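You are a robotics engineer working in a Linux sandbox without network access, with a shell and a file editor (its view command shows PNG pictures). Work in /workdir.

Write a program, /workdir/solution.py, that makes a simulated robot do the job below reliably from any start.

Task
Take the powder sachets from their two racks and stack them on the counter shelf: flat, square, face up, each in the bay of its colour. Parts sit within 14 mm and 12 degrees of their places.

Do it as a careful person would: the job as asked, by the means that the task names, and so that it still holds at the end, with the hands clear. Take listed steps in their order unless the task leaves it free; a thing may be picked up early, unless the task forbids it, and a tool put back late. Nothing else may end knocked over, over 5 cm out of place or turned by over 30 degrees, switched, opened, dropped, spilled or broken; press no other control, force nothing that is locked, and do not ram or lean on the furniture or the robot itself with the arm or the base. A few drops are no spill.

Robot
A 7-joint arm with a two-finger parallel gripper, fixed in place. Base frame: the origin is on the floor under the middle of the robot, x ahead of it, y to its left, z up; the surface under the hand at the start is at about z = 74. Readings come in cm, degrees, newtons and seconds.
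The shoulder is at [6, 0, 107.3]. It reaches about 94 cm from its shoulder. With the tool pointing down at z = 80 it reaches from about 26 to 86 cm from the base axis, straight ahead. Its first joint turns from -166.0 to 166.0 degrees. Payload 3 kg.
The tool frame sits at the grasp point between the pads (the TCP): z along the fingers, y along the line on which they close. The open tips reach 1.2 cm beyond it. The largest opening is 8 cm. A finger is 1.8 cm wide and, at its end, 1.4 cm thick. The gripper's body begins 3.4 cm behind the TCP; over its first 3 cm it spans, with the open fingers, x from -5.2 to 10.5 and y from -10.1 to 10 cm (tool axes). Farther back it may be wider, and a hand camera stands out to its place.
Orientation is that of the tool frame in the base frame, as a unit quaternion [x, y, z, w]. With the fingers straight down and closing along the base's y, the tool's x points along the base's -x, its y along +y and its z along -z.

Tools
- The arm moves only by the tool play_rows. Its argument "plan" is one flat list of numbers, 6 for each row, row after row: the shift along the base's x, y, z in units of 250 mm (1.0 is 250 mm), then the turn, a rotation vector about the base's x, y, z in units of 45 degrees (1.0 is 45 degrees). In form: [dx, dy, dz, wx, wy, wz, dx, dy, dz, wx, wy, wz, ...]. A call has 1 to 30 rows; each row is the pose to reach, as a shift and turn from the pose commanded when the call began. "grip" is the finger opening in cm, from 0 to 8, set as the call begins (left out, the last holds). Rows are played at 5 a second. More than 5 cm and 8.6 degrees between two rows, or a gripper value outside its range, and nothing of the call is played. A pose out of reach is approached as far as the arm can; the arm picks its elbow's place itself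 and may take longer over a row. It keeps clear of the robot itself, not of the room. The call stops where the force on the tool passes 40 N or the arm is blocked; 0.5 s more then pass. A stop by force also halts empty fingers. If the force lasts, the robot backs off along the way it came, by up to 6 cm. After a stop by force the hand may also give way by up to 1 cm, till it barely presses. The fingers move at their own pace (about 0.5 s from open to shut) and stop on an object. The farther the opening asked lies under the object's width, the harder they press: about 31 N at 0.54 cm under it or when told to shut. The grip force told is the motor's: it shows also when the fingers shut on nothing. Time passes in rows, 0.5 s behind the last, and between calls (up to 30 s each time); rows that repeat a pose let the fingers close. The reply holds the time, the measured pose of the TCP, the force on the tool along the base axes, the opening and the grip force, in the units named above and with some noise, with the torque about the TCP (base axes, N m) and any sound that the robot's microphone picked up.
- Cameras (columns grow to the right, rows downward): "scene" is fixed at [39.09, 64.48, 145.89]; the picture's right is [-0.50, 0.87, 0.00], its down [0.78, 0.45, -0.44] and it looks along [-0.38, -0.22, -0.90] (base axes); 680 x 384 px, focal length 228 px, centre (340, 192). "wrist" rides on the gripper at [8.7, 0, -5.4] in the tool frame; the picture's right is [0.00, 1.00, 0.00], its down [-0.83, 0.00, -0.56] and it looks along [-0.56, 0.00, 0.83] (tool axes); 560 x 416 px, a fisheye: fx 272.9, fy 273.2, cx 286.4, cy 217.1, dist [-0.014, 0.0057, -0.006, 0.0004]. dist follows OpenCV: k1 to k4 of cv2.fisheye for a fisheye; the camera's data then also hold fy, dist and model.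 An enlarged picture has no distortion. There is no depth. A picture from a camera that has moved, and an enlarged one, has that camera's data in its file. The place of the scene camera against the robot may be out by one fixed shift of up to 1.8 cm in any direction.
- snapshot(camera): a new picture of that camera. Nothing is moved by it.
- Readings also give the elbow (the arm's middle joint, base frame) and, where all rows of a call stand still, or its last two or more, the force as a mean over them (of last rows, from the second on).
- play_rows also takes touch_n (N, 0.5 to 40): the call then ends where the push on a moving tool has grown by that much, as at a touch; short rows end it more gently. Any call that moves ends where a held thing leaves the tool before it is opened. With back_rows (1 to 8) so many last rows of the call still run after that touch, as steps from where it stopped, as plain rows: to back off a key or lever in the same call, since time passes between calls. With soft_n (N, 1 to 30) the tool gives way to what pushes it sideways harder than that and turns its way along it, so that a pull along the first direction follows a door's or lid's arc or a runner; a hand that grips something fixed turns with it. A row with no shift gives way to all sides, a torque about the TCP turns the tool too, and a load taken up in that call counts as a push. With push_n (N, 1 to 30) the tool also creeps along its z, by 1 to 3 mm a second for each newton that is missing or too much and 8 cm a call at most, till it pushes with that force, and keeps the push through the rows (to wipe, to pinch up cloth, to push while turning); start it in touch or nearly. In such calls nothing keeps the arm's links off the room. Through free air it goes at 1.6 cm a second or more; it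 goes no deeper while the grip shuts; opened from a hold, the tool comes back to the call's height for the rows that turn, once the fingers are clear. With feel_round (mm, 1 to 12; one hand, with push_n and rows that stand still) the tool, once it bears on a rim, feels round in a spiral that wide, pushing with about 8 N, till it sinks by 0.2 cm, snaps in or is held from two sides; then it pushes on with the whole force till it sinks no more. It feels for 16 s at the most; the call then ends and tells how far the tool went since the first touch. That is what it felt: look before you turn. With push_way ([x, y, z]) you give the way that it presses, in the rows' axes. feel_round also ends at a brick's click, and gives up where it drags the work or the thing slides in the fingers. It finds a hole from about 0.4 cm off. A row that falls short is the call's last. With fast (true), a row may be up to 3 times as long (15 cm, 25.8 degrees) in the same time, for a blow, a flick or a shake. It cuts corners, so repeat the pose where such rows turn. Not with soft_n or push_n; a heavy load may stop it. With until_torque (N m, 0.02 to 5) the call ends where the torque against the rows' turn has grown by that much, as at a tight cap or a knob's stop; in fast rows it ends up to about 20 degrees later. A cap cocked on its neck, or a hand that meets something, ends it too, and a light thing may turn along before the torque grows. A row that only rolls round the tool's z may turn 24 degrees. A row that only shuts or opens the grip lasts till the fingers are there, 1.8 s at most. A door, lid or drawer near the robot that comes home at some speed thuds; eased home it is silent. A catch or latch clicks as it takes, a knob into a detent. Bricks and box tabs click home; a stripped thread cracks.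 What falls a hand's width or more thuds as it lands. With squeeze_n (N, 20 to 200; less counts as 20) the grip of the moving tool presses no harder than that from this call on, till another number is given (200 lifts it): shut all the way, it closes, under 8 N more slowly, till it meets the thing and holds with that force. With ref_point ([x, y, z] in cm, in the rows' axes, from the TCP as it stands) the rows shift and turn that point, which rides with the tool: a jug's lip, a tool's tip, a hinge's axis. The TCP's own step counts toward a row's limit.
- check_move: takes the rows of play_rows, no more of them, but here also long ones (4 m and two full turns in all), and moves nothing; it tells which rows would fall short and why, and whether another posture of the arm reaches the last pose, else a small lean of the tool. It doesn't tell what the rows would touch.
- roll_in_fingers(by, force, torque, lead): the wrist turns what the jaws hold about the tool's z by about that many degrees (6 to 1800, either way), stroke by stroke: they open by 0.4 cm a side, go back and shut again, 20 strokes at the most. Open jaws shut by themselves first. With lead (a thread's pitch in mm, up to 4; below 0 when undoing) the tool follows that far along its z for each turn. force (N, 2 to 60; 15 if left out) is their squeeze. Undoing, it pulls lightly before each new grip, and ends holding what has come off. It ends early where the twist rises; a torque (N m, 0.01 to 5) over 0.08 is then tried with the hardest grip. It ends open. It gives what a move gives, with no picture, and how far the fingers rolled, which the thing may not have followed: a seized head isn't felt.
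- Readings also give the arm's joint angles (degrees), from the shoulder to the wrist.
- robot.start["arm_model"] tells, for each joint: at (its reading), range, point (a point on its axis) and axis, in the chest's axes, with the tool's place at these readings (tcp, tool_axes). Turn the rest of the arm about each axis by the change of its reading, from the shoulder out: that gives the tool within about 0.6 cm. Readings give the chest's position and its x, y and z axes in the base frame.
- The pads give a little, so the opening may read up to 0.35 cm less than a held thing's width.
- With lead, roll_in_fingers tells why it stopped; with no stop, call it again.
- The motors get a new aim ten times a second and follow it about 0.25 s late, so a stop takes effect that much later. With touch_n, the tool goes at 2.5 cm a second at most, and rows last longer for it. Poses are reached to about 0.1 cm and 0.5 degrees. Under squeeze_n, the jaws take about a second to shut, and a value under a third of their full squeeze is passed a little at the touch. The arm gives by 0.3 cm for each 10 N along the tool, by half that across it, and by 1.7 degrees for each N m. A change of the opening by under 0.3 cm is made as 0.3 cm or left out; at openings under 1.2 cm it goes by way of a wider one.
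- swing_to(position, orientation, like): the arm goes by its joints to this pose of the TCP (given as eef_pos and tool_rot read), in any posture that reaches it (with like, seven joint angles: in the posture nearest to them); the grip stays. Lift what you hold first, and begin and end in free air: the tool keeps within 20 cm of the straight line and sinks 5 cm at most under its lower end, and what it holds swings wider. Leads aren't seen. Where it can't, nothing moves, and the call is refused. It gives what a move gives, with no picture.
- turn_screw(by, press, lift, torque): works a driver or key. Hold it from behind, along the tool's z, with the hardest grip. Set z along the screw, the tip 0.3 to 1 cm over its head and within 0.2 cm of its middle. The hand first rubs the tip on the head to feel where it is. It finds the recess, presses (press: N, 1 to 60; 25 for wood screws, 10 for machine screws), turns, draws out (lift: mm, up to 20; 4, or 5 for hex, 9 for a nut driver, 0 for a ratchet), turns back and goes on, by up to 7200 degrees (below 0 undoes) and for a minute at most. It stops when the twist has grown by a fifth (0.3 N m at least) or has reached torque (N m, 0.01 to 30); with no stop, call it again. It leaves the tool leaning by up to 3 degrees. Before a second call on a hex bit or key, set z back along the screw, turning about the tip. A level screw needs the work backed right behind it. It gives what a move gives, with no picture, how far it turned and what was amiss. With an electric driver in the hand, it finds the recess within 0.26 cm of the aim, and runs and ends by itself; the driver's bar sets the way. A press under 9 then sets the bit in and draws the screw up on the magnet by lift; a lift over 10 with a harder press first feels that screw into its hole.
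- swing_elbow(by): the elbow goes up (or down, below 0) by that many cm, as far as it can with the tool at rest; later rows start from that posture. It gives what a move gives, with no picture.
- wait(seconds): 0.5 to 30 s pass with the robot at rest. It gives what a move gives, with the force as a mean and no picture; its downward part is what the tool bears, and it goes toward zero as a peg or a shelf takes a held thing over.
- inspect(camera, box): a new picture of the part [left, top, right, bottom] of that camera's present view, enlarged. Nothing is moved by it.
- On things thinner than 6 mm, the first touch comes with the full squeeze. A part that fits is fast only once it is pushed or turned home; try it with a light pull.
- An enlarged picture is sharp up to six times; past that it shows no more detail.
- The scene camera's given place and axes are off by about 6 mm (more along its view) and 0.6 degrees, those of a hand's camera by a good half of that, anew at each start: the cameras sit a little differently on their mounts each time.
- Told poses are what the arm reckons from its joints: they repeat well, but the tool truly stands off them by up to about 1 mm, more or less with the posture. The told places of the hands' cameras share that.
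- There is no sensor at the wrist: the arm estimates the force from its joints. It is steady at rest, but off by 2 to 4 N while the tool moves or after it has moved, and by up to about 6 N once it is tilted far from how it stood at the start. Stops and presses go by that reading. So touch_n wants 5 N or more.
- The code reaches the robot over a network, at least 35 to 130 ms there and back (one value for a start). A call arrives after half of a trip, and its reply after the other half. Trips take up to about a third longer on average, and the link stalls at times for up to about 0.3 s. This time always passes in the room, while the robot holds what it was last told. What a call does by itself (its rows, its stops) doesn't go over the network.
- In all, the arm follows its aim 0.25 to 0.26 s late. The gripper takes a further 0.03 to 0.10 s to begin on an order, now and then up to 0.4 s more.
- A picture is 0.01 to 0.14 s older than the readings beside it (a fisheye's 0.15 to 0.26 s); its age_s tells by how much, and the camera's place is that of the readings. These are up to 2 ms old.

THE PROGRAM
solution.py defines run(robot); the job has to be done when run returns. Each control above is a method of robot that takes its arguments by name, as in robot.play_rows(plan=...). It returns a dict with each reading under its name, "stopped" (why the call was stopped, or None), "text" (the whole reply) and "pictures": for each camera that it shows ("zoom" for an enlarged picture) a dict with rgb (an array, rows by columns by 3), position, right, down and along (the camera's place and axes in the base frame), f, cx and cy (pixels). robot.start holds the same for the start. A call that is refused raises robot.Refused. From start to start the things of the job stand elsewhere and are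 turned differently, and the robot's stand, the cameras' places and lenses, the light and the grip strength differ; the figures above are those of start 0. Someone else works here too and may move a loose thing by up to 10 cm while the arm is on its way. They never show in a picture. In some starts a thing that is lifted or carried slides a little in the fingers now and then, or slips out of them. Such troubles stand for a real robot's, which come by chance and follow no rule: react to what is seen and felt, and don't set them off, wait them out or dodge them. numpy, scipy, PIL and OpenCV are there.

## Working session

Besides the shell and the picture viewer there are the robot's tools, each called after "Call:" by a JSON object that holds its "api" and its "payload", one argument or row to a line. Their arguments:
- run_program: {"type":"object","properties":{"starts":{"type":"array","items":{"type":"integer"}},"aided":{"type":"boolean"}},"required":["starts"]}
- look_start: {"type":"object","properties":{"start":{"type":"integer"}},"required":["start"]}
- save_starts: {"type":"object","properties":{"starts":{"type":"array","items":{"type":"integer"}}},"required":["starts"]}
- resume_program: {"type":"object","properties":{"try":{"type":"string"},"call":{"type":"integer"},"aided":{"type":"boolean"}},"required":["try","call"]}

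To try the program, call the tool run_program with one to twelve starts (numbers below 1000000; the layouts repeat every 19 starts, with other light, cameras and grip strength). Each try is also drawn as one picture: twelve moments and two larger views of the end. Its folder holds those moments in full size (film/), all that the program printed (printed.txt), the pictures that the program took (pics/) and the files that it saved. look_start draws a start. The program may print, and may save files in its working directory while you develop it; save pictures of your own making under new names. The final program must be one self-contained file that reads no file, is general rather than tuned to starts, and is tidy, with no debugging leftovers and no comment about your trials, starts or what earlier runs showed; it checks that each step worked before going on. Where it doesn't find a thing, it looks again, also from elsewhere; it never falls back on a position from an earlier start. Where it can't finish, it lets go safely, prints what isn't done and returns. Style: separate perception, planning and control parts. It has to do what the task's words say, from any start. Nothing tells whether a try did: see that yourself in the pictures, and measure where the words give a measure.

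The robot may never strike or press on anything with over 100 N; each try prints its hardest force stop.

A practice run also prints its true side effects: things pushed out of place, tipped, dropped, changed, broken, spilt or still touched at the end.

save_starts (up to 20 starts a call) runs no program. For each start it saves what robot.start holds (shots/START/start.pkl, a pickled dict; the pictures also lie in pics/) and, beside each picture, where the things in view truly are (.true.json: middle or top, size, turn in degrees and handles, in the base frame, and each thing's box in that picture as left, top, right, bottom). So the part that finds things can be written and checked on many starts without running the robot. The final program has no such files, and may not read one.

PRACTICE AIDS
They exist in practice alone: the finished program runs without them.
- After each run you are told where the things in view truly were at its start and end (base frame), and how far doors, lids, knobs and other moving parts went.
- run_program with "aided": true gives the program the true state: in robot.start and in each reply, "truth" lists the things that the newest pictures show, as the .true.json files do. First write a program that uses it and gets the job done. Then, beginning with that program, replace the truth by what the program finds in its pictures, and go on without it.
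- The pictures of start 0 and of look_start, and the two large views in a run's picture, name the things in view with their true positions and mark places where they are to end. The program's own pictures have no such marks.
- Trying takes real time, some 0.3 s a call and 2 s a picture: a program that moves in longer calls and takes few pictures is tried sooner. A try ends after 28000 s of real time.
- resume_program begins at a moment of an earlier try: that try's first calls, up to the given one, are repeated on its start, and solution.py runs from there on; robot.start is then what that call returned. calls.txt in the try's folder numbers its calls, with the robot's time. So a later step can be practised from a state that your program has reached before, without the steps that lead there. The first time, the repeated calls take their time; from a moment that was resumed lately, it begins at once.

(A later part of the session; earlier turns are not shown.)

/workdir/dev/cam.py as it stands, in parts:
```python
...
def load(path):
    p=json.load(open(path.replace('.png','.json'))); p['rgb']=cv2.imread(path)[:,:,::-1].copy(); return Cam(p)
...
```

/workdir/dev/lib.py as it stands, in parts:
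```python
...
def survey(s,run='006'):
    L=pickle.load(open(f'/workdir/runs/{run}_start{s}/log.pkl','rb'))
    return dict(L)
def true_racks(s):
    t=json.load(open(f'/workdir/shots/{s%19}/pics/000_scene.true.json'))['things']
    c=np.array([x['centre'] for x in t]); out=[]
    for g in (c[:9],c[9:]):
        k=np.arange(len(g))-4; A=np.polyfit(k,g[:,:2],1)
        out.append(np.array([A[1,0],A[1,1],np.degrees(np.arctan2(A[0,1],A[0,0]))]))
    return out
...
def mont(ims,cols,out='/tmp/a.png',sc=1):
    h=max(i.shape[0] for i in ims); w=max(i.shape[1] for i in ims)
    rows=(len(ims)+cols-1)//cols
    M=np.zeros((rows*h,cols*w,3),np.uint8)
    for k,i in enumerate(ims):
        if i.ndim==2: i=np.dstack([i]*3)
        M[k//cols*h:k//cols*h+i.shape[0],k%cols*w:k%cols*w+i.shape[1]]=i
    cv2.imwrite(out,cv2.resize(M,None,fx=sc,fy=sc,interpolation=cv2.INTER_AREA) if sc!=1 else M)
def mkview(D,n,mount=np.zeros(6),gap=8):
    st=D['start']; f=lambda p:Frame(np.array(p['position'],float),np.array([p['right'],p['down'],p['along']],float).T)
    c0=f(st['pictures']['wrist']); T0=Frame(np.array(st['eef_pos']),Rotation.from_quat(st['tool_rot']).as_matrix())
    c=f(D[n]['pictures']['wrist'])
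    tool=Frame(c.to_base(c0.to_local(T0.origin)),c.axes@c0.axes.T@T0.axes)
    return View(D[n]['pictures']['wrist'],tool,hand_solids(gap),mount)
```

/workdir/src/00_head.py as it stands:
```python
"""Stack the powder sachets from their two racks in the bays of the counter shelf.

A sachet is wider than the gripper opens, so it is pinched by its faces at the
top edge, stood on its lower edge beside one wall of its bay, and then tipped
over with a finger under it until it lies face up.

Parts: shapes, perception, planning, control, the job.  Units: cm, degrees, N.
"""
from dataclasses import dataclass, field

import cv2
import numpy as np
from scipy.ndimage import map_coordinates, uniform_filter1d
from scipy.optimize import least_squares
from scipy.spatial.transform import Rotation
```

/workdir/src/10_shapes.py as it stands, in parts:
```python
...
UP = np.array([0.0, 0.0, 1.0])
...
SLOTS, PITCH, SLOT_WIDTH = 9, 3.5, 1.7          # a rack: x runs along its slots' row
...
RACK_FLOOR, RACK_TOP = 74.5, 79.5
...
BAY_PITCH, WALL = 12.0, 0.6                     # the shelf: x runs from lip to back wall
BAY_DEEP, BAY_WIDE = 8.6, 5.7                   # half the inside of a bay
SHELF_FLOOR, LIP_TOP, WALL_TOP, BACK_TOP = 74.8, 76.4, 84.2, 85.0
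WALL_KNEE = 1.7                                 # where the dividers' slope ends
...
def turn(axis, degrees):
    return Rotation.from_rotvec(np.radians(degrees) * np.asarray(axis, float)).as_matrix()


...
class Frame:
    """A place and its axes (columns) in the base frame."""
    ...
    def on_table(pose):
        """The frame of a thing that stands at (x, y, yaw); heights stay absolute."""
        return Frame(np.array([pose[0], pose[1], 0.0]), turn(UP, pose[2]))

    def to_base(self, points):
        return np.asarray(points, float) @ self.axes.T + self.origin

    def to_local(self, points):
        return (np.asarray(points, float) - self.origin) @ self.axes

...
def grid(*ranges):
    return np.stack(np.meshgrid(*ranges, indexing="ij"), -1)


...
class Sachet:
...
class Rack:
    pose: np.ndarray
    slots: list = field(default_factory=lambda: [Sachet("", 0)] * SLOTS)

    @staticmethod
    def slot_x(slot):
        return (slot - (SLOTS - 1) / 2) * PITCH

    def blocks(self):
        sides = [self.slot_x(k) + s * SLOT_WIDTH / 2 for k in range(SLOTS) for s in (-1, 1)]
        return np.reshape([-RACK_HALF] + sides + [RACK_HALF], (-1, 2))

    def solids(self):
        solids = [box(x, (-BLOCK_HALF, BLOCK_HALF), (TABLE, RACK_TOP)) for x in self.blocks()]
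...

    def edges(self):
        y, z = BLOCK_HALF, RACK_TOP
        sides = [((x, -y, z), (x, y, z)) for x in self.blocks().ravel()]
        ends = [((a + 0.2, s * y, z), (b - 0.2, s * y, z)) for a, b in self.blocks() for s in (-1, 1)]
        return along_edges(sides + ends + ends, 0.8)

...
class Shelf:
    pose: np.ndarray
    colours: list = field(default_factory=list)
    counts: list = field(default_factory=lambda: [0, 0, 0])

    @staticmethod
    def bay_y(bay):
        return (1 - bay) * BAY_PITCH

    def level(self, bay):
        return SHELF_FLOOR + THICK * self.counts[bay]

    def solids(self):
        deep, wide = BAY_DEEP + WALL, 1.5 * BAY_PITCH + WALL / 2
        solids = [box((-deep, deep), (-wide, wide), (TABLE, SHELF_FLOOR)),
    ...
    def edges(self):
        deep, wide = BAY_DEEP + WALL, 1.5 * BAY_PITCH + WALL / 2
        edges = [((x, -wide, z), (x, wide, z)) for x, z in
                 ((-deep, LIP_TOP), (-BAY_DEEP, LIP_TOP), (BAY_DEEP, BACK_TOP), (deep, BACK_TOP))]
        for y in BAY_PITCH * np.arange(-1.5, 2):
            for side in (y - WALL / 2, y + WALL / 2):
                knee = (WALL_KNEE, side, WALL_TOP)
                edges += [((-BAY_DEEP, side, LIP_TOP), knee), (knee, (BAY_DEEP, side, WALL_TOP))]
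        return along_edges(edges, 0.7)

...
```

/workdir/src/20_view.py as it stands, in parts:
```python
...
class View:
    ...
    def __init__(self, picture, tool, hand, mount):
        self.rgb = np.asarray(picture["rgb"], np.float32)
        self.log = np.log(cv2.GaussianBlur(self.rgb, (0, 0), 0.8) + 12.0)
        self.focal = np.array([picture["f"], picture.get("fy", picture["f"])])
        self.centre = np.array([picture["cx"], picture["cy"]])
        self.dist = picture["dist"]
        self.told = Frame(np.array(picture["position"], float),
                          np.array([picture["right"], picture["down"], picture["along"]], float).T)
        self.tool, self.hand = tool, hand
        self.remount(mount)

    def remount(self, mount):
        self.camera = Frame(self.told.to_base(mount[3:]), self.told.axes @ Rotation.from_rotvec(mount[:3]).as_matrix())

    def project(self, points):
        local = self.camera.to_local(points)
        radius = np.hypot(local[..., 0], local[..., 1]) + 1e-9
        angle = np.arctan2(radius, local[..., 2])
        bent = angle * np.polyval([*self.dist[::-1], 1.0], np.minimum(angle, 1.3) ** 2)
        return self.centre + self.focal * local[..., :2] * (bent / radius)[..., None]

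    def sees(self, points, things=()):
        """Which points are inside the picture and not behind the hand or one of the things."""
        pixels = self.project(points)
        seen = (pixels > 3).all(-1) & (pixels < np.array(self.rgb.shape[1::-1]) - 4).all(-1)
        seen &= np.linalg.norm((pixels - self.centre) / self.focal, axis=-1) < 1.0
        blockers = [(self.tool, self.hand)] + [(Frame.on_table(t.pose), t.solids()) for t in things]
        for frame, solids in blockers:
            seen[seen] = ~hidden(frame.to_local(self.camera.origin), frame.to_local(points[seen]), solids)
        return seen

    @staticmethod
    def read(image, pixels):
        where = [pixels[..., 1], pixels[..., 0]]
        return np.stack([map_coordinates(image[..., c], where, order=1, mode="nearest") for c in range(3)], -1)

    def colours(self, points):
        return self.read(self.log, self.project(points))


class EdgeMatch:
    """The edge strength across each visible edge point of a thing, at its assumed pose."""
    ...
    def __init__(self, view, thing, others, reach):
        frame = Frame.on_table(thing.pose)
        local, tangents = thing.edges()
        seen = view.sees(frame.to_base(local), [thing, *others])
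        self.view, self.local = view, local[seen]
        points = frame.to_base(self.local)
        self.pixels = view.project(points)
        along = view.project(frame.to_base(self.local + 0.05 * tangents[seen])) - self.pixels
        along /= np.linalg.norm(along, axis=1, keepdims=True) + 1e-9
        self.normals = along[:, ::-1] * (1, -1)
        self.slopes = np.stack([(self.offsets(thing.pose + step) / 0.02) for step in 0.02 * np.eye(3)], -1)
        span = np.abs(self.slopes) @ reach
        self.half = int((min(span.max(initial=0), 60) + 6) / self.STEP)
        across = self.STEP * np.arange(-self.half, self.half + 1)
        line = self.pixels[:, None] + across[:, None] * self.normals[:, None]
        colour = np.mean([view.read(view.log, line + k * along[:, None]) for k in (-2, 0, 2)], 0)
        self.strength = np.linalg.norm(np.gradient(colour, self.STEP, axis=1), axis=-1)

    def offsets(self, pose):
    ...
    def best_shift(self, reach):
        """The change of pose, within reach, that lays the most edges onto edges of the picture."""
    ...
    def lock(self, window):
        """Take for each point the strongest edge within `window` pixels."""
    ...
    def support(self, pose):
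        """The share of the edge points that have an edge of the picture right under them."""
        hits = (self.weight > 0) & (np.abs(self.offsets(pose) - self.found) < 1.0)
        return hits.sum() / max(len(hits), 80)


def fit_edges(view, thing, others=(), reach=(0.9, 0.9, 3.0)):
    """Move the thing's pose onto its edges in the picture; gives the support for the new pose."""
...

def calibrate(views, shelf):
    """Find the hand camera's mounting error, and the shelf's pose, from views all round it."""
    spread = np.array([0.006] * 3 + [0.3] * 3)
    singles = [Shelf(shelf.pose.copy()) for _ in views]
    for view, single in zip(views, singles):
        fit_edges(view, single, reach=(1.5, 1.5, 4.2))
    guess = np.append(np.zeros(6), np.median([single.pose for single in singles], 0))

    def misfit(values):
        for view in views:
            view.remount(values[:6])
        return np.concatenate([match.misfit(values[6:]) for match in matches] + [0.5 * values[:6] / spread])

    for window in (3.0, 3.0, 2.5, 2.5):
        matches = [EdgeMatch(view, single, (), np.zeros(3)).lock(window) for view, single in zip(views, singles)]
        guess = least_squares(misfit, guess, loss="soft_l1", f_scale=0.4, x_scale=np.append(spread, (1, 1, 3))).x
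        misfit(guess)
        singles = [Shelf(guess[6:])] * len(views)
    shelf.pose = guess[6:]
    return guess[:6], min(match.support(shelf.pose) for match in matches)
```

View /tmp/a.png

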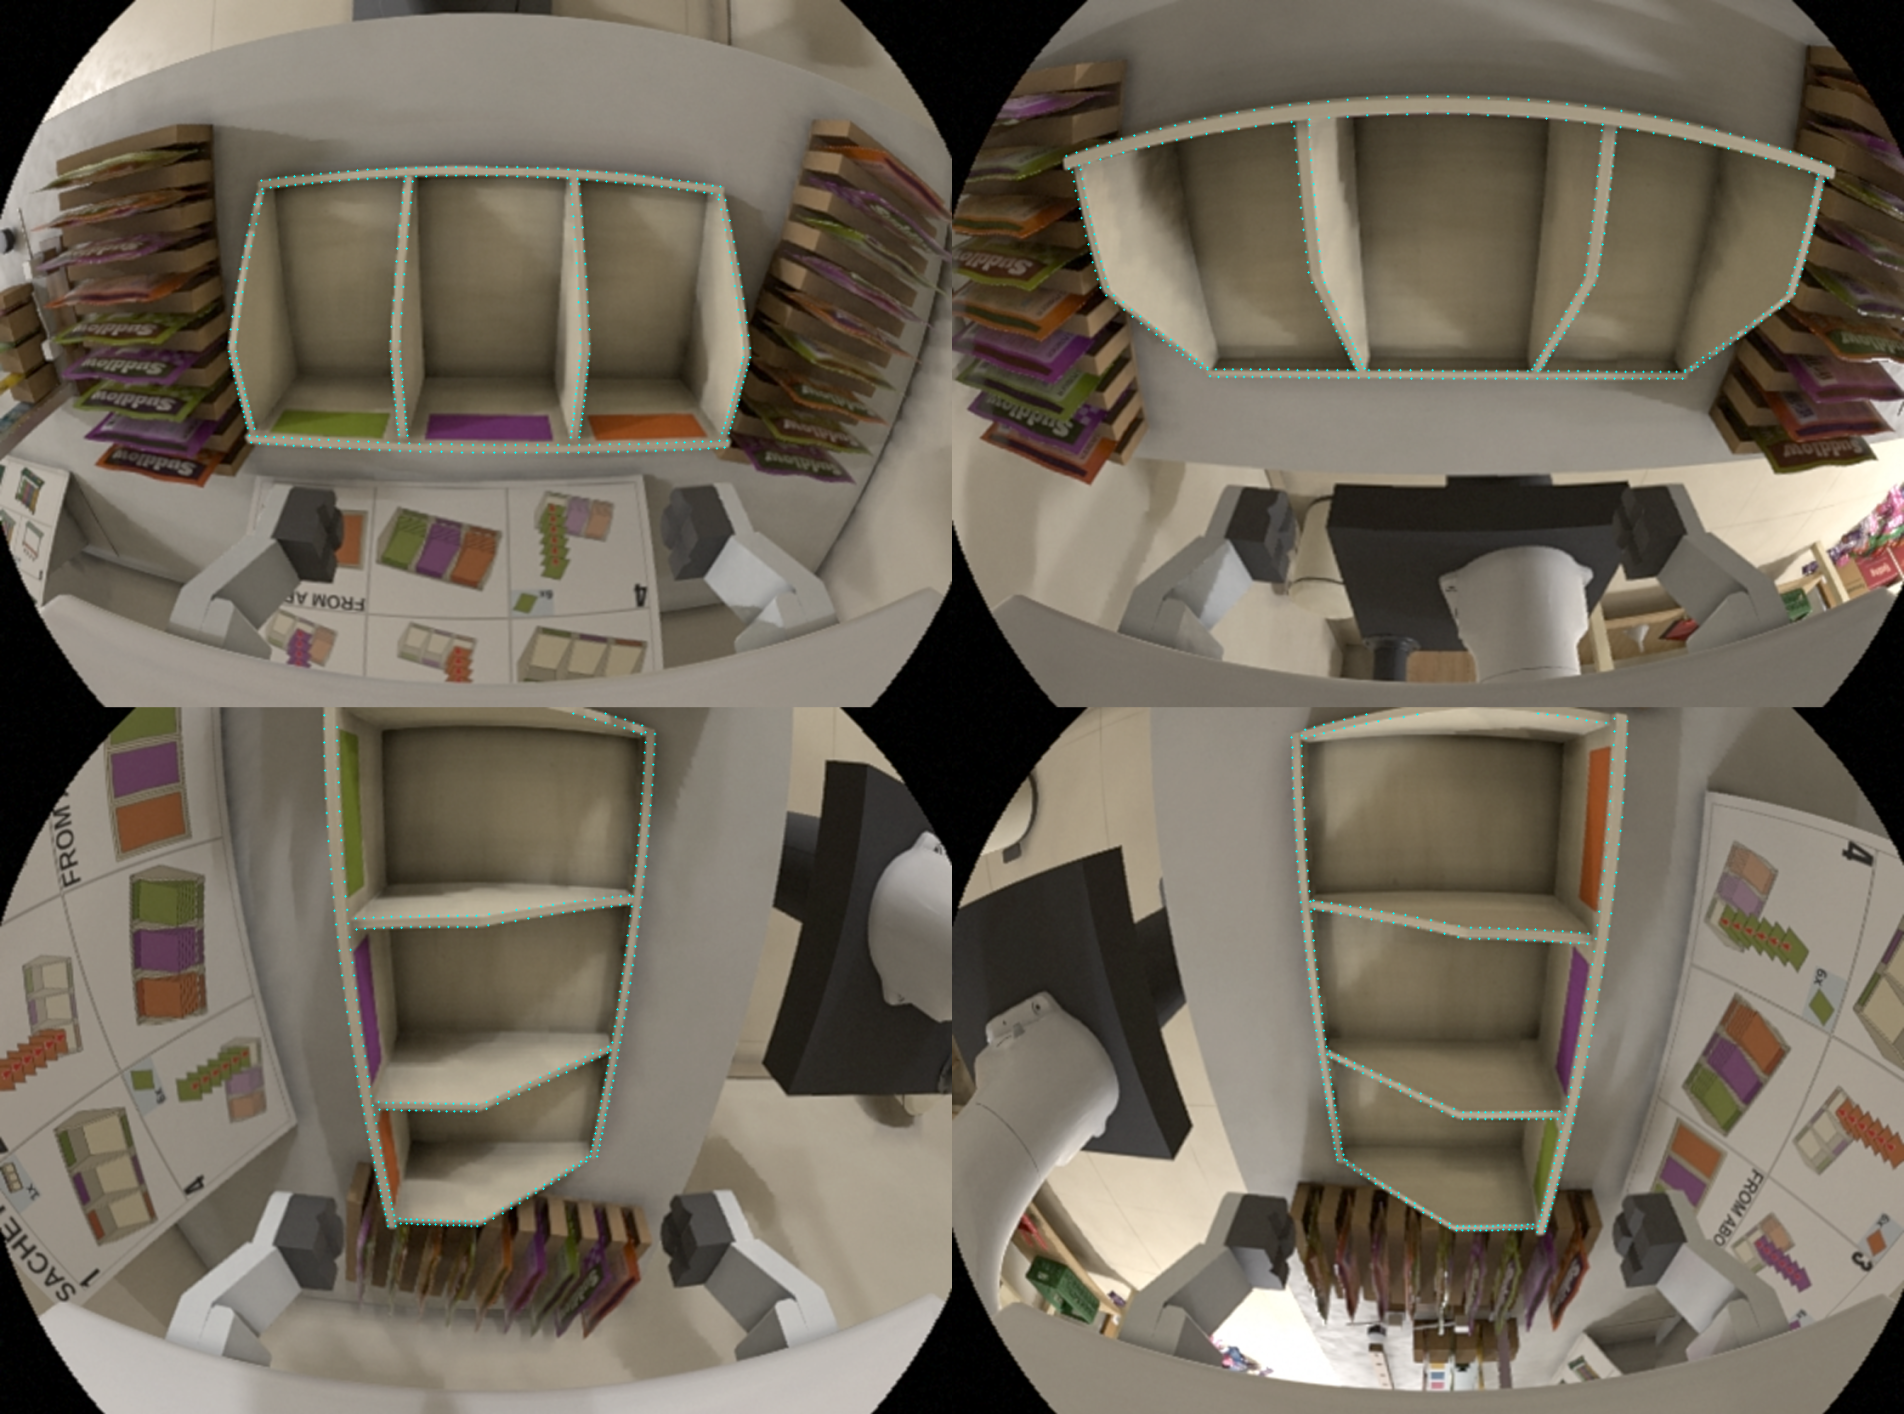

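```bash
cd /workdir; sed -i 's/= 74.8, 76.4, 84.2, 85.0/= 74.8, 76.5, 84.3, 85.0/' src/10_shapes.py; python3 - <<'E'
s=open('src/20_view.py').read()
a=s.index('def calibrate')
s=s[:a]+'''def calibrate(views, shelf):
    """Find the hand camera's mounting error, and the shelf's pose, from views all round it."""
    spread = np.array([0.006] * 3 + [0.3] * 3)
    guess = np.append(np.zeros(6), shelf.pose)

    def misfit(values):
        for view in views:
            view.remount(values[:6])
        return np.concatenate([match.misfit(values[6:]) for match in matches] + [values[:6] / spread])

    for reach, window in ((1.5, 4.0), (0.9, 4.0), (0.6, 3.0), (0, 3.0), (0, 2.5), (0, 2.5)):
        matches = []
        for view in views:
            shelf.pose = guess[6:]
            if reach:
                within = reach * np.array([1.0, 1.0, 2.0])
                shelf.pose = shelf.pose + EdgeMatch(view, shelf, (), within).best_shift(within)
            matches.append(EdgeMatch(view, shelf, (), np.zeros(3)).lock(window))
        guess = least_squares(misfit, guess, loss="soft_l1", f_scale=0.4, x_scale=np.append(spread, (1, 1, 3))).x
        misfit(guess)
    shelf.pose = guess[6:]
    return guess[:6], min(match.support(shelf.pose) for match in matches)


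'''
open('src/20_view.py','w').write(s)
E
cat > /tmp/t3.py <<'E'
exec(open('dev/lib.py').read())
cal=pickle.load(open('/tmp/cal.pkl','rb'))
rng=np.random.default_rng(0); ims=[]
for s in (0,1,5,9,11,12,13):
    D=survey(s)
    for k in range(3):
        views=[mkview(D,n) for n in ('shelf0','shelf180','shelf90','shelfend')]
        sh=Shelf(cal[s][1]+rng.normal(0,.5,3)); mount,q=calibrate(views,sh)
        print(s,sh.pose,np.degrees(mount[:3]),mount[3:],round(q,2))
    cal[s]=(mount,sh.pose)
    v=mkview(D,'shelf0',mount)
    F=Frame.on_table(sh.pose)
    def c(*p):
        x=v.colours(F.to_base(np.array(p))).mean(0); return np.array([x[0]-x[1],x[1]-x[2],x[1]])
    t=c((-12,0,74),(-12,5,74),(-12,-5,74),(-13,10,74))
    print('   table',t,'top',c((8.9,0,85),(8.9,5,85))-t,'floor',c((0,0,74.8),(0,12,74.8))-t,'labs',*[c((8.6,y,82.5))-t for y in (12,0,-12)])
    l=v.log; a=l[...,0]-l[...,1]-t[0]; b=l[...,1]-l[...,2]-t[1]
    ims.append(np.clip(np.dstack([128-300*b,128-150*a+150*b,128+300*a+0*b]),0,255).astype(np.uint8))
pickle.dump(cal,open('/tmp/cal.pkl','wb'))
mont(ims,4,sc=.7)
E
python3 /tmp/t3.py
```

```text
0 [48.01 32.29 44.83] [-0.22  0.03  0.38] [-0.37  0.04 -0.06] 0.64
0 [48.01 32.29 44.84] [-0.22  0.03  0.37] [-0.37  0.04 -0.06] 0.64
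0 [48.01 32.29 44.84] [-0.22  0.03  0.37] [-0.37  0.04 -0.06] 0.64
   table [0.05 0.1  4.91] top [ 0.02  0.1  -0.01] floor [ 0.04  0.12 -0.04] labs [ 0.72  0.72 -0.89] [ 0.7  -0.77 -1.16] [-0.16  1.   -0.33]
1 [33.61 39.3  45.1 ] [-0.19 -0.15 -0.01] [-0.22  0.19  0.38] 0.74
1 [33.61 39.3  45.1 ] [-0.19 -0.15 -0.01] [-0.22  0.19  0.38] 0.74
1 [33.61 39.3  45.1 ] [-0.19 -0.15 -0.01] [-0.22  0.19  0.38] 0.74
   table [0.02 0.08 4.71] top [0.03 0.1  0.08] floor [0.04 0.12 0.06] labs [ 0.69  0.75 -0.8 ] [ 0.71 -0.79 -1.09] [-0.16  1.03 -0.17]
5 [47.93 46.58 44.98] [-0.07 -0.01  0.03] [ 0.24  0.16 -0.07] 0.67
5 [47.93 46.58 44.98] [-0.07 -0.01  0.03] [ 0.24  0.16 -0.07] 0.67
5 [47.93 46.58 44.98] [-0.07 -0.01  0.03] [ 0.24  0.16 -0.07] 0.67
   table [0.08 0.13 4.99] top [0.02 0.1  0.05] floor [ 0.04  0.12 -0.06] labs [ 0.72  0.76 -0.88] [ 0.71 -0.8  -1.16] [-0.17  1.02 -0.24]
9 [44.44 49.96 44.88] [ 0.33  0.09 -0.1 ] [ 0.34  0.4  -0.34] 0.52
9 [44.61 50.18 44.  ] [-0.17 -1.05  0.41] [0.88 0.02 0.28] 0.31
9 [44.6  50.29 45.41] [-1.02  0.58 -0.5 ] [ 0.25 -0.61 -0.37] 0.24
   table [0.05 0.11 4.8 ] top [ 0.01  0.06 -0.33] floor [ 0.04  0.12 -0.06] labs [ 0.71  0.76 -0.87] [ 0.72 -0.81 -1.16] [-0.17  1.02 -0.21]
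11 [54.9  25.05 45.17] [ 0.36  0.18 -0.19] [-0.16  0.15  0.14] 0.73
11 [54.9  25.05 45.17] [ 0.36  0.18 -0.19] [-0.16  0.15  0.14] 0.73
11 [54.9  25.05 45.17] [ 0.36  0.18 -0.19] [-0.16  0.15  0.14] 0.73
   table [0.07 0.12 4.82] top [0.02 0.1  0.1 ] floor [0.04 0.12 0.04] labs [ 0.72  0.76 -0.73] [ 0.72 -0.79 -1.09] [-0.17  1.03 -0.24]
12 [46.73  9.11  0.23] [-0.08  0.14 -0.33] [-0.46  0.21 -0.16] 0.7
12 [46.73  9.11  0.23] [-0.08  0.15 -0.33] [-0.46  0.21 -0.16] 0.7
12 [46.73  9.11  0.23] [-0.08  0.14 -0.33] [-0.46  0.21 -0.16] 0.7
   table [0.06 0.1  4.79] top [0.02 0.09 0.12] floor [ 0.06  0.2  -0.29] labs [ 0.71  0.74 -0.8 ] [ 0.71 -0.77 -1.14] [-0.16  0.99 -0.3 ]
13 [40.76 46.22 45.18] [-0.2  -0.04 -0.32] [-0.04  0.41 -0.17] 0.69
13 [40.75 46.23 45.03] [-0.23 -0.06 -0.17] [-0.05  0.39 -0.16] 0.69
13 [40.75 46.23 45.04] [-0.23 -0.06 -0.17] [-0.05  0.39 -0.16] 0.69
   table [0.03 0.12 4.67] top [0.03 0.11 0.05] floor [0.03 0.11 0.02] labs [ 0.72  0.76 -0.87] [ 0.7  -0.78 -1.11] [-0.17  1.01 -0.18]
```

View /tmp/a.png

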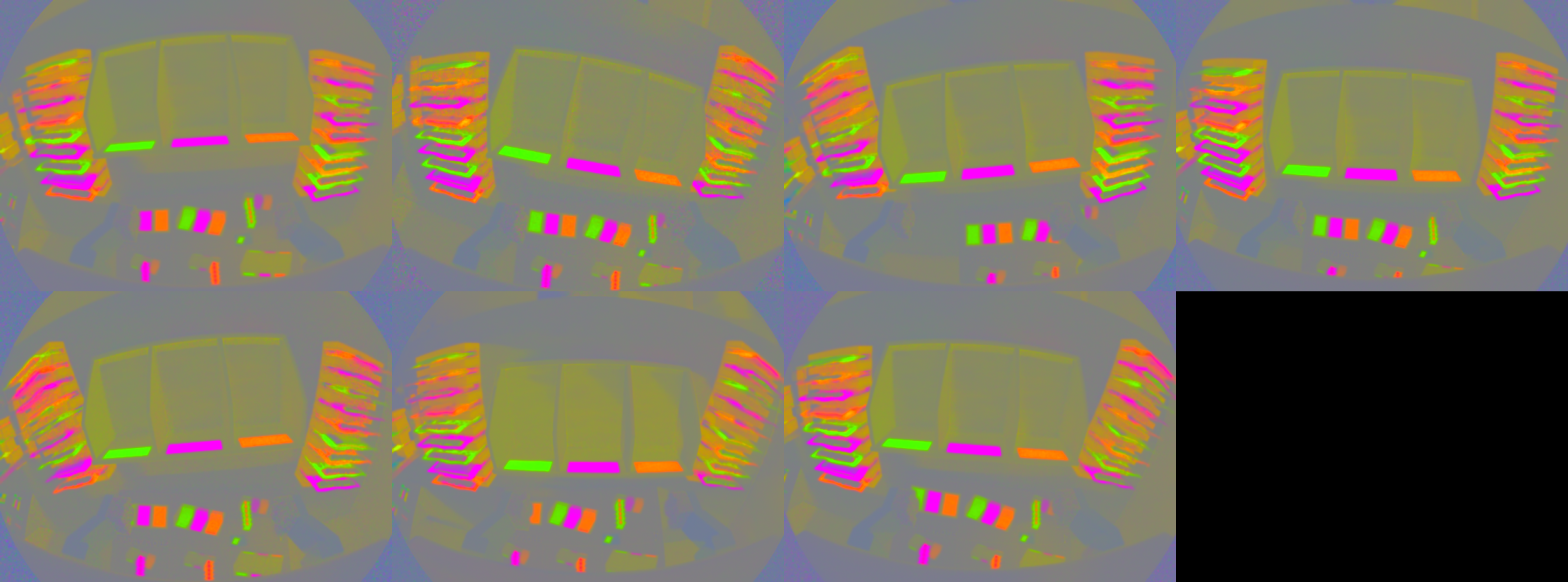

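```bash
cd /workdir; python3 - <<'E'
s=open('src/10_shapes.py').read()
s=s.replace('''        edges = [((x, -wide, z), (x, wide, z)) for x, z in
                 ((-deep, LIP_TOP), (-BAY_DEEP, LIP_TOP), (BAY_DEEP, BACK_TOP), (deep, BACK_TOP))]
        for y in BAY_PITCH * np.arange(-1.5, 2):
            for side in (y - WALL / 2, y + WALL / 2):
                knee = (WALL_KNEE, side, WALL_TOP)
                edges += [((-BAY_DEEP, side, LIP_TOP), knee), (knee, (BAY_DEEP, side, WALL_TOP))]
''','''        edges = [((x, -s * wide, z), (x, s * wide, z)) for x, z, s in
                 ((-deep, LIP_TOP, -1), (-BAY_DEEP, LIP_TOP, 1), (BAY_DEEP, BACK_TOP, -1), (deep, BACK_TOP, 1))]
        for y in BAY_PITCH * np.arange(-1.5, 2):
            for s in (-1, 1):
                side = y - s * WALL / 2
                line = [(-BAY_DEEP, side, LIP_TOP), (WALL_KNEE, side, WALL_TOP), (BAY_DEEP, side, WALL_TOP)][::s]
                edges += [line[:2], line[1:]]
''')
s=s.replace('''    def edges(self):
        deep, wide''','''    def edges(self):
        """The rims of the walls' tops, each running with its top on the left."""
        deep, wide''')
s=s.replace('''    slots: list = field(default_factory=lambda: [Sachet("", 0)] * SLOTS)
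''','''    slots: list = field(default_factory=lambda: [Sachet("", 0)] * SLOTS)
    BRIGHT_TOPS = False
    TINT = 0.25         # how far at least its colour is from the table's grey
''')
s=s.replace('''    counts: list = field(default_factory=lambda: [0, 0, 0])
''','''    counts: list = field(default_factory=lambda: [0, 0, 0])
    BRIGHT_TOPS = True
    TINT = 0.06
''')
open('src/10_shapes.py','w').write(s)
s=open('src/20_view.py').read()
s=s.replace('''        self.strength = np.linalg.norm(np.gradient(colour, self.STEP, axis=1), axis=-1)
''','''        gradient = np.gradient(colour, self.STEP, axis=1)
        self.strength = np.linalg.norm(gradient, axis=-1)
        if thing.BRIGHT_TOPS:
            self.strength *= gradient.sum(-1) > -0.3 * self.strength
''')
s=s.replace("((1.5, 4.0), (0.9, 4.0), (0.6, 3.0), (0, 3.0), (0, 2.5), (0, 2.5))","((1.5, 5.5), (0.9, 5.5), (0.6, 4.0), (0, 4.0), (0, 2.5), (0, 2.5))")
s=s.replace('''        self.tool, self.hand = tool, hand
''','''        self.tool, self.hand = tool, hand
        chroma = -np.diff(self.log, axis=-1)
        plain = chroma[(np.abs(chroma - (0.06, 0.15)) < 0.25).all(-1) & (self.rgb.min(-1) > 40)]
        self.grey = np.percentile(plain, 25, axis=0) if len(plain) > 1000 else np.array([0.05, 0.1])
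''')
s=s.replace('''        return self.read(self.log, self.project(points))
''','''        """Brightness (a logarithm) and chroma (red to green, green to blue, against grey) at the points."""
        log = self.read(self.log, self.project(points))
        return log.max(-1), -np.diff(log, axis=-1) - self.grey
''')
s+='''def silhouette(view, thing):
    """The thing's outline, cast from the camera onto the level of the racks' tops."""
    rays = Frame.on_table(thing.pose).to_base(thing.outline()) - view.camera.origin
    cast = view.camera.origin + rays * (RACK_TOP - view.camera.origin[2]) / rays[:, 2:]
    return cv2.convexHull(cast[:, :2].astype(np.float32))[:, 0]


def outline_matches(view, thing, others, radius, yaws):
    """Poses near the thing's at which its outline encloses tint and is ringed by grey, best first."""
    cell, span = 0.5, 30.0
    steps = np.arange(-radius - span, radius + span + cell / 2, cell)
    points = grid(thing.pose[0] + steps, thing.pose[1] + steps, [RACK_TOP])[:, :, 0]
    brightness, chroma = view.colours(points)
    tint = np.linalg.norm(chroma, axis=-1)
    evidence = np.clip(2 * (tint / thing.TINT - 1), -1, 1) * view.sees(points)
    evidence = np.ascontiguousarray(evidence.T, np.float32)
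    for other in others:
        cv2.fillConvexPoly(evidence, np.int32(np.rint((silhouette(view, other) - points[0, 0, :2]) / cell)), 0.0)
    found = []
    for yaw in yaws:
        inside = np.zeros((int(2 * span / cell) + 1,) * 2, np.float32)
        outline = silhouette(view, replace(thing, pose=np.append(thing.pose[:2], yaw)))
        cv2.fillConvexPoly(inside, np.int32(np.rint((outline - thing.pose[:2] + span) / cell)), 1.0)
        ring = cv2.dilate(inside, np.ones((7, 7))) - inside
        score = cv2.matchTemplate(evidence, inside / inside.sum() - 0.5 * ring / ring.sum(), cv2.TM_CCORR)
        for _ in range(3):
            _, best, _, where = cv2.minMaxLoc(score)
            found.append((best, np.append(thing.pose[:2] + np.array(where) * cell - radius, yaw)))
            cv2.circle(score, where, int(12 / cell), -9.0, -1)
    return sorted(found, key=lambda match: -match[0])


def search(view, thing, others, radius, swing):
    """Look for the thing within `radius` and `swing` of its pose, and move it there; gives the support."""
    tried, best = [], (0.0, thing.pose)
    for score, pose in outline_matches(view, thing, others, radius, thing.pose[2] + np.arange(-swing, swing + 1, 5.0)):
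        if score < 0.35 or len(tried) == 4:
            break
        if any(np.hypot(*(pose - old)[:2]) < 8 and abs(pose[2] - old[2]) < 20 for old in tried):
            continue
        tried.append(pose)
        guess = replace(thing, pose=pose)
        for near in (6.0, 2.0):
            score, guess.pose = outline_matches(view, guess, others, near, guess.pose[2] + near * np.arange(-2, 2.1, 0.4))[0]
        support = fit_edges(view, guess, others, reach=(1.5, 1.5, 4.2))
        if score > 0.5 and support > best[0]:
            best = (support, guess.pose)
    thing.pose = best[1]
    return best[0]


'''
open('src/20_view.py','w').write(s)
s=open('src/00_head.py').read().replace('dataclass, field','dataclass, field, replace'); open('src/00_head.py','w').write(s)
E
cat > /tmp/t3.py <<'E'
exec(open('dev/lib.py').read())
cal=pickle.load(open('/tmp/cal.pkl','rb'))
rng=np.random.default_rng(0); ims=[]
for s in (0,1,5,9,11,12,13):
    D=survey(s); res=[]
    for k in range(4):
        views=[mkview(D,n) for n in ('shelf0','shelf180','shelf90','shelfend')]
        sh=Shelf(cal[s][1]+rng.normal(0,.5,3)); mount,q=calibrate(views,sh); res.append(np.r_[sh.pose,np.degrees(mount[:3]),mount[3:],q])
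    print(s,np.mean(res,0),np.std(res,0).max().round(2))
    cal[s]=(mount,sh.pose)
    for n in ('over','shelf0','shelf180','start'):
        t=time.time(); g=Shelf(np.array([6+55*.906,55*.42,25.])); v=mkview(D,n); q=search(v,g,(),35,60); print('   ',n,round(q,2),g.pose-sh.pose,v.grey,round(time.time()-t,1),end='')
    print()
    for side,tp in zip((1,-1),true_racks(s)):
        for n in ('shelf0','RL'[side>0]+'top','RL'[side>0]+'front2','RL'[side>0]+'hov6'):
            if n not in D: continue
            g=Rack(np.append(Frame.on_table(sh.pose).to_base([0,32*side,0])[:2],sh.pose[2])); q=search(mkview(D,n,mount),g,[sh],15,35); print('   ',n,round(q,2),g.pose-tp,end='')
        print()
pickle.dump(cal,open('/tmp/cal.pkl','wb'))
E
python3 /tmp/t3.py
```

```text
0 [48.02 32.29 44.87 -0.31  0.04  0.35 -0.38  0.01 -0.1   0.8 ] 0.0
    over 0.72 [-0.42  0.05  0.28] [0.05 0.1 ] 0.4    shelf0 0.77 [-0.31  0.12  0.36] [0.05 0.1 ] 0.4    shelf180 0.61 [ 0.28 -0.17  0.35] [0.06 0.13] 0.5    start 0.42 [-8.99  8.94  0.09] [0.06 0.13] 0.5
    shelf0 0.0 [-7.02 -6.17  0.8 ]    Ltop 0.74 [ 0.17 -0.04 -0.14]    Lfront2 0.0 [-7.02 -6.17  0.8 ]    Lhov6 0.78 [ 0.19 -0.06 -0.07]
    shelf0 0.52 [ 1.37 -1.55 -0.82]    Rtop 0.74 [ 0.18 -0.04 -0.01]    Rfront2 0.0 [-2.62 -5.04  4.14]    Rhov6 0.85 [ 0.28 -0.15 -0.16]
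1 [33.61 39.3  45.13 -0.24 -0.13 -0.04 -0.22  0.17  0.37  0.88] 0.0
    over 0.83 [-0.65  0.1   0.03] [0.01 0.07] 0.5    shelf0 0.76 [-0.48 -0.21  0.1 ] [0.02 0.08] 0.5    shelf180 0.81 [0.45 0.16 0.05] [0.03 0.1 ] 0.6    start 0.89 [-0.47  0.32 -0.06] [0.02 0.09] 0.5
    shelf0 0.0 [ 0.79  4.05 -1.11]    Ltop 0.77 [-0.17 -0.08  0.18]    Lfront2 0.0 [ 0.79  4.05 -1.11]    Lhov6 0.81 [-0.01 -0.12  0.04]
    shelf0 0.7 [ 0.12 -0.19  0.05]    Rtop 0.78 [-0.1  -0.04  0.37]    Rfront2 0.0 [-6.31 -6.47 -2.98]    Rhov6 0.86 [ 0.02 -0.14  0.21]
5 [47.94 46.58 44.94 -0.13 -0.03  0.07  0.24  0.15 -0.1   0.8 ] 0.0
    over 0.83 [-0.19 -0.4   0.12] [0.08 0.13] 0.4    shelf0 0.78 [-0.03 -0.28  0.05] [0.07 0.13] 0.4    shelf180 0.6 [-0.07  0.29  0.08] [0.09 0.16] 0.5    start 0.67 [-0.75 -0.25  0.15] [0.09 0.16] 0.4
    shelf0 0.0 [-4.38 -2.35 -2.  ]    Lfront2 0.0 [-4.38 -2.35 -2.  ]    Lhov6 0.76 [ 0.24  0.02 -0.16]
    shelf0 0.62 [-0.07  0.13 -0.51]    Rtop 0.73 [0.07 0.08 0.  ]    Rfront2 0.0 [ 2.31  0.43 -3.12]    Rhov6 0.84 [ 0.19 -0.04 -0.1 ]
9 [44.41 49.93 45.37 -0.03  0.2  -0.53  0.35  0.24 -0.47  0.87] 0.0
    over 0.7 [ 0.15 -0.69 -0.84] [0.04 0.11] 0.5    shelf0 0.4 [ 0.23 -0.22 -0.46] [0.04 0.1 ] 0.5    shelf180 0.5 [-0.21  0.55 -0.33] [0.06 0.14] 0.5    start 0.44 [-0.55 -0.44  0.39] [0.05 0.12] 0.5
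    shelf0 0.82 [-0.18 -0.2   0.6 ]    Lfront2 0.0 [ 1.98 -1.67 -3.88]    Lhov6 0.79 [ 0.15 -0.1   0.31]
    shelf0 0.62 [0.16 0.18 0.38]    Rtop 0.78 [ 0.1  -0.04  0.46]    Rfront2 0.0 [-2.96 -0.3  11.47]    Rhov6 0.79 [ 0.26 -0.21  0.41]
11 [54.9  25.04 45.17  0.37  0.18 -0.2  -0.16  0.15  0.14  0.86] 0.0
    over 0.83 [-0.02  0.13 -0.25] [0.07 0.13] 0.5    shelf0 0.87 [-0.03  0.1  -0.22] [0.07 0.12] 0.4    shelf180 0.67 [ 0.1  -0.05 -0.24] [0.08 0.15] 0.4    start 0.82 [ 0.02  0.13 -0.18] [0.07 0.13] 0.4
    shelf0 0.0 [-4.49 -7.89  9.05]    Ltop 0.81 [-0.06 -0.17  0.27]    Lfront2 0.0 [-4.49 -7.89  9.05]    Lhov6 0.78 [ 0.08 -0.25  0.26]
    shelf0 0.67 [ 0.57 -0.43  0.22]    Rtop 0.81 [-0.03 -0.25  0.27]    Rfront2 0.0 [ -1.1   -1.93 -11.7 ]    Rhov6 0.86 [ 0.11 -0.23  0.16]
12 [46.73  9.1   0.2  -0.1   0.15 -0.3  -0.46  0.22 -0.18  0.69] 0.0
    over 0.57 [ -0.37 -11.62  -0.2 ] [0.06 0.1 ] 0.4    shelf0 0.54 [ -0.18 -11.54  -0.19] [0.05 0.09] 0.4    shelf180 0.25 [ 0.16 -3.05 -0.2 ] [0.06 0.11] 0.4    start 0.48 [-0.39 -3.48 -0.29] [0.06 0.11] 0.4
    shelf0 0.0 [-0.65 -1.17 13.15]    Ltop 0.7 [0.04 0.22 0.35]    Lfront2 0.0 [-0.65 -1.17 13.15]    Lhov6 0.75 [0.06 0.03 0.33]
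    shelf0 0.68 [0.18 0.23 0.15]    Rtop 0.74 [0.04 0.17 0.16]    Rfront2 0.0 [-0.96  0.88  2.19]    Rhov6 0.81 [0.09 0.07 0.19]
13 [40.76 46.22 45.17 -0.24 -0.02 -0.31 -0.05  0.39 -0.18  0.84] 0.0
    over 0.66 [-0.43 -0.43 -0.42] [0.02 0.11] 0.4    shelf0 0.51 [-0.35 -0.19 -0.11] [0.02 0.11] 0.4    shelf180 0.42 [-7.86  9.02 -0.55] [0.04 0.14] 0.4    start 0.63 [-0.93 -0.04  0.03] [0.04 0.15] 0.4
    shelf0 0.0 [ 1.01 -2.98 11.98]    Ltop 0.84 [-0.   -0.18  0.24]    Lfront2 0.0 [ 1.01 -2.98 11.98]    Lhov6 0.76 [ 0.22 -0.49  0.06]
    shelf0 0.69 [ 0.11 -0.29 -0.15]    Rtop 0.77 [-0.04 -0.26  0.07]    Rfront2 0.0 [-4.78 -5.07  2.48]    Rhov6 0.91 [ 0.03 -0.3   0.1 ]
```

```bash
cd /workdir; python3 - <<'E'
s=open('src/10_shapes.py').read()
s=s.replace('''    TINT = 0.25         # how far at least its colour is from the table's grey
''','''    PERIOD = (PITCH, 0.0, 0.0)
''').replace('''    TINT = 0.06
''','''    PERIOD = (0.0, BAY_PITCH, 0.0)
''')
s=s.replace('''    def blocks(self):''','''    @staticmethod
    def tints():
        """The range of its colours' distances from the table's grey."""
        return 0.25, np.inf

    def blocks(self):''')
s=s.replace('''    def level(self, bay):''','''    def tints(self):
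        return 0.06, np.inf if any(self.counts) else 0.3

    def level(self, bay):''')
open('src/10_shapes.py','w').write(s)
s=open('src/20_view.py').read()
s=s.replace('''    brightness, chroma = view.colours(points)
    tint = np.linalg.norm(chroma, axis=-1)
    evidence = np.clip(2 * (tint / thing.TINT - 1), -1, 1) * view.sees(points)
''','''    tint = np.linalg.norm(view.colours(points)[1], axis=-1)
    least, most = thing.tints()
    evidence = np.clip(np.minimum(2 * (tint / least - 1), 4 * (1 - tint / most)), -1, 1) * view.sees(points)
''')
a=s.index('def search(')
s=s[:a]+'''def search(view, thing, others, radius, swing):
    """Look for the thing within `radius` and `swing` of its pose, and move it there; gives the support."""
    seeds = []
    for score, pose in outline_matches(view, thing, others, radius, thing.pose[2] + np.arange(-swing, swing + 1, 5.0)):
        if score > 0.3 and all(np.hypot(*(pose - old)[:2]) > 8 or abs(pose[2] - old[2]) > 20 for old in seeds):
            seeds.append(pose)
    found = []
    for pose in seeds[:4]:
        guess = replace(thing, pose=pose)
        for near in (6.0, 2.0):
            yaws = guess.pose[2] + near * np.arange(-2, 2.1, 0.4)
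            guess.pose = outline_matches(view, guess, others, near, yaws)[0][1]
        period = turn(UP, guess.pose[2]) @ thing.PERIOD
        for pose in [guess.pose + k * period for k in (-1, 0, 1)]:
            guess.pose = pose
            support = fit_edges(view, guess, others, reach=(1.5, 1.5, 4.2))
            score = outline_matches(view, guess, others, 0.0, guess.pose[2:])[0][0]
            if score > 0.5:
                found.append((support + score, support, guess.pose))
    if not found:
        return 0.0
    _, support, thing.pose = max(found, key=lambda match: match[0])
    return support


'''
open('src/20_view.py','w').write(s)
E
cat > /tmp/t3.py <<'E'
exec(open('dev/lib.py').read())
cal=pickle.load(open('/tmp/cal.pkl','rb'))
ims=[]
for s in (0,1,5,9,11,12,13):
    D=survey(s); mount,p=cal[s]; sh=Shelf(p)
    print(s,end='')
    for n in ('over','shelf0','shelf180','start'):
        t=time.time(); g=Shelf(np.array([6+55*.906,55*.42,25.])); v=mkview(D,n); q=search(v,g,(),35,60); print('  ',n,round(q,2),(g.pose-sh.pose).round(1),end='')
    print(round(time.time()-t,1))
    for side,tp in zip((1,-1),true_racks(s)):
        for n in ('shelf0','RL'[side>0]+'top','RL'[side>0]+'hov1','RL'[side>0]+'hov6'):
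            if n not in D: continue
            g=Rack(np.append(Frame.on_table(sh.pose).to_base([0,32*side,0])[:2],sh.pose[2])); q=search(mkview(D,n,mount),g,[sh],15,35); print('   ',n,round(q,2),(g.pose-tp).round(1),end='')
        print()
        if s in (5,13) and side>0:
            r=Rack(tp); F=Frame.on_table(tp)
            for n in ('Lfront','Lfront2','Lhov1','Lhov6'):
                v=mkview(D,n,mount); row=[]
                for k in range(9):
                    sg=np.sign(F.to_local(v.camera.origin)[0]-r.slot_x(k))
                    d,y=np.meshgrid(np.arange(-.5,4.6,.08),np.arange(8,-8,-.08),indexing='ij')
                    bulge=np.clip(d/3,0,1)*.6
                    P=F.to_base(np.stack([r.slot_x(k)+sg*bulge,y,84.1-d],-1))
                    rr=Rack(tp,[None if j==k else Sachet('',0) for j in range(9)])
                    im=v.read(v.rgb,v.project(P))[...,::-1]; se=v.sees(P,[rr])
                    im=(255*(im/255)**.7); im[~se]=im[~se]*.3+[150,0,0]
                    row.append(im.astype(np.uint8))
                ims.append(np.vstack(row))
mont(ims,8)
E
python3 /tmp/t3.py
```

```text
0   over 0.72 [-0.4  0.1  0.3]   shelf0 0.78 [-0.3  0.1  0.4]   shelf180 0.61 [ 0.3 -0.2  0.4]   start 0.61 [-0.5  0.6  0.6]0.8
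    shelf0 0.0 [-7.  -6.2  0.8]    Ltop 0.74 [ 0.2 -0.  -0.1]    Lhov1 0.78 [ 0.2 -0.1 -0.1]    Lhov6 0.79 [ 0.2 -0.1 -0. ]
    shelf0 0.0 [-2.6 -5.   4.1]    Rtop 0.73 [ 0.2 -0.  -0. ]    Rhov1 0.76 [ 0.3 -0.2 -0.2]    Rhov6 0.85 [ 0.3 -0.2 -0.2]
1   over 0.83 [-0.6  0.1  0. ]   shelf0 0.75 [-0.5 -0.2  0.1]   shelf180 0.81 [0.5 0.2 0.1]   start 0.89 [-0.5  0.3 -0.1]1.0
    shelf0 0.0 [ 0.8  4.  -1.1]    Ltop 0.77 [-0.2 -0.1  0.2]    Lhov1 0.86 [-0.1 -0.1  0. ]    Lhov6 0.8 [-0.  -0.1  0.1]
    shelf0 0.7 [ 0.1 -0.2  0. ]    Rtop 0.78 [-0.1 -0.   0.4]    Rhov1 0.86 [-0.1 -0.1  0.2]    Rhov6 0.86 [ 0.  -0.1  0.2]
5   over 0.83 [-0.2 -0.4  0.1]   shelf0 0.79 [-0.  -0.3  0. ]   shelf180 0.6 [-0.1  0.3  0.1]   start 0.66 [-0.8 -0.2  0.1]0.8
    shelf0 0.0 [-4.4 -2.4 -2. ]    Lhov1 0.8 [ 0.2  0.1 -0. ]    Lhov6 0.76 [ 0.2  0.  -0.1]
    shelf0 0.59 [-0.2  0.3 -0. ]    Rtop 0.73 [0.1 0.1 0. ]    Rhov1 0.84 [ 0.2 -0.  -0. ]    Rhov6 0.86 [ 0.2 -0.  -0.1]
9   over 0.7 [ 0.2 -0.7 -0.8]   shelf0 0.4 [ 0.2 -0.2 -0.5]   shelf180 0.51 [-0.2  0.6 -0.3]   start 0.56 [-0.3 -0.4 -0.4]0.9
    shelf0 0.82 [-0.2 -0.2  0.6]    Lhov1 0.87 [ 0.1 -0.   0.4]    Lhov6 0.77 [ 0.2 -0.1  0.3]
    shelf0 0.62 [0.2 0.2 0.4]    Rtop 0.76 [0.  0.  0.5]    Rhov1 0.76 [ 0.2 -0.1  0.5]    Rhov6 0.79 [ 0.3 -0.2  0.4]
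11   over 0.83 [-0.   0.1 -0.2]   shelf0 0.86 [-0.   0.1 -0.2]   shelf180 0.67 [ 0.1 -0.  -0.2]   start 0.82 [ 0.   0.1 -0.2]0.9
    shelf0 0.0 [-4.5 -7.9  9. ]    Ltop 0.81 [-0.1 -0.2  0.3]    Lhov1 0.89 [ 0.  -0.2  0.1]    Lhov6 0.78 [ 0.1 -0.3  0.3]
    shelf0 0.67 [ 0.6 -0.4  0.2]    Rtop 0.8 [-0.  -0.3  0.3]    Rhov1 0.84 [ 0.  -0.2  0.2]    Rhov6 0.86 [ 0.1 -0.2  0.2]
12   over 0.58 [-0.3  0.4 -0.2]   shelf0 0.6 [-0.2  0.4 -0.3]   shelf180 0.42 [ 0.2 -0.3 -0.2]   start 0.36 [-2.8  2.3  4.1]0.8
    shelf0 0.0 [-0.7 -1.2 13.1]    Ltop 0.7 [0.  0.2 0.4]    Lhov1 0.76 [0.  0.1 0.3]    Lhov6 0.75 [0.1 0.  0.3]
    shelf0 0.68 [0.2 0.2 0.2]    Rtop 0.73 [0.  0.2 0.2]    Rhov1 0.74 [0.  0.2 0.1]    Rhov6 0.81 [0.1 0.1 0.2]
13   over 0.67 [-0.4 -0.4 -0.4]   shelf0 0.49 [-0.3 -0.2 -0. ]   shelf180 0.41 [ 0.1  0.4 -0.2]   start 0.64 [-0.9 -0.   0. ]0.8
    shelf0 0.0 [ 1. -3. 12.]    Ltop 0.84 [-0.  -0.2  0.2]    Lhov1 0.92 [-0.1 -0.2  0.2]    Lhov6 0.76 [ 0.2 -0.5  0.1]
    shelf0 0.69 [ 0.1 -0.3 -0.1]    Rtop 0.77 [-0.  -0.3  0.1]    Rhov1 0.83 [ 0.  -0.3  0.2]    Rhov6 0.91 [ 0.  -0.3  0.1]
```

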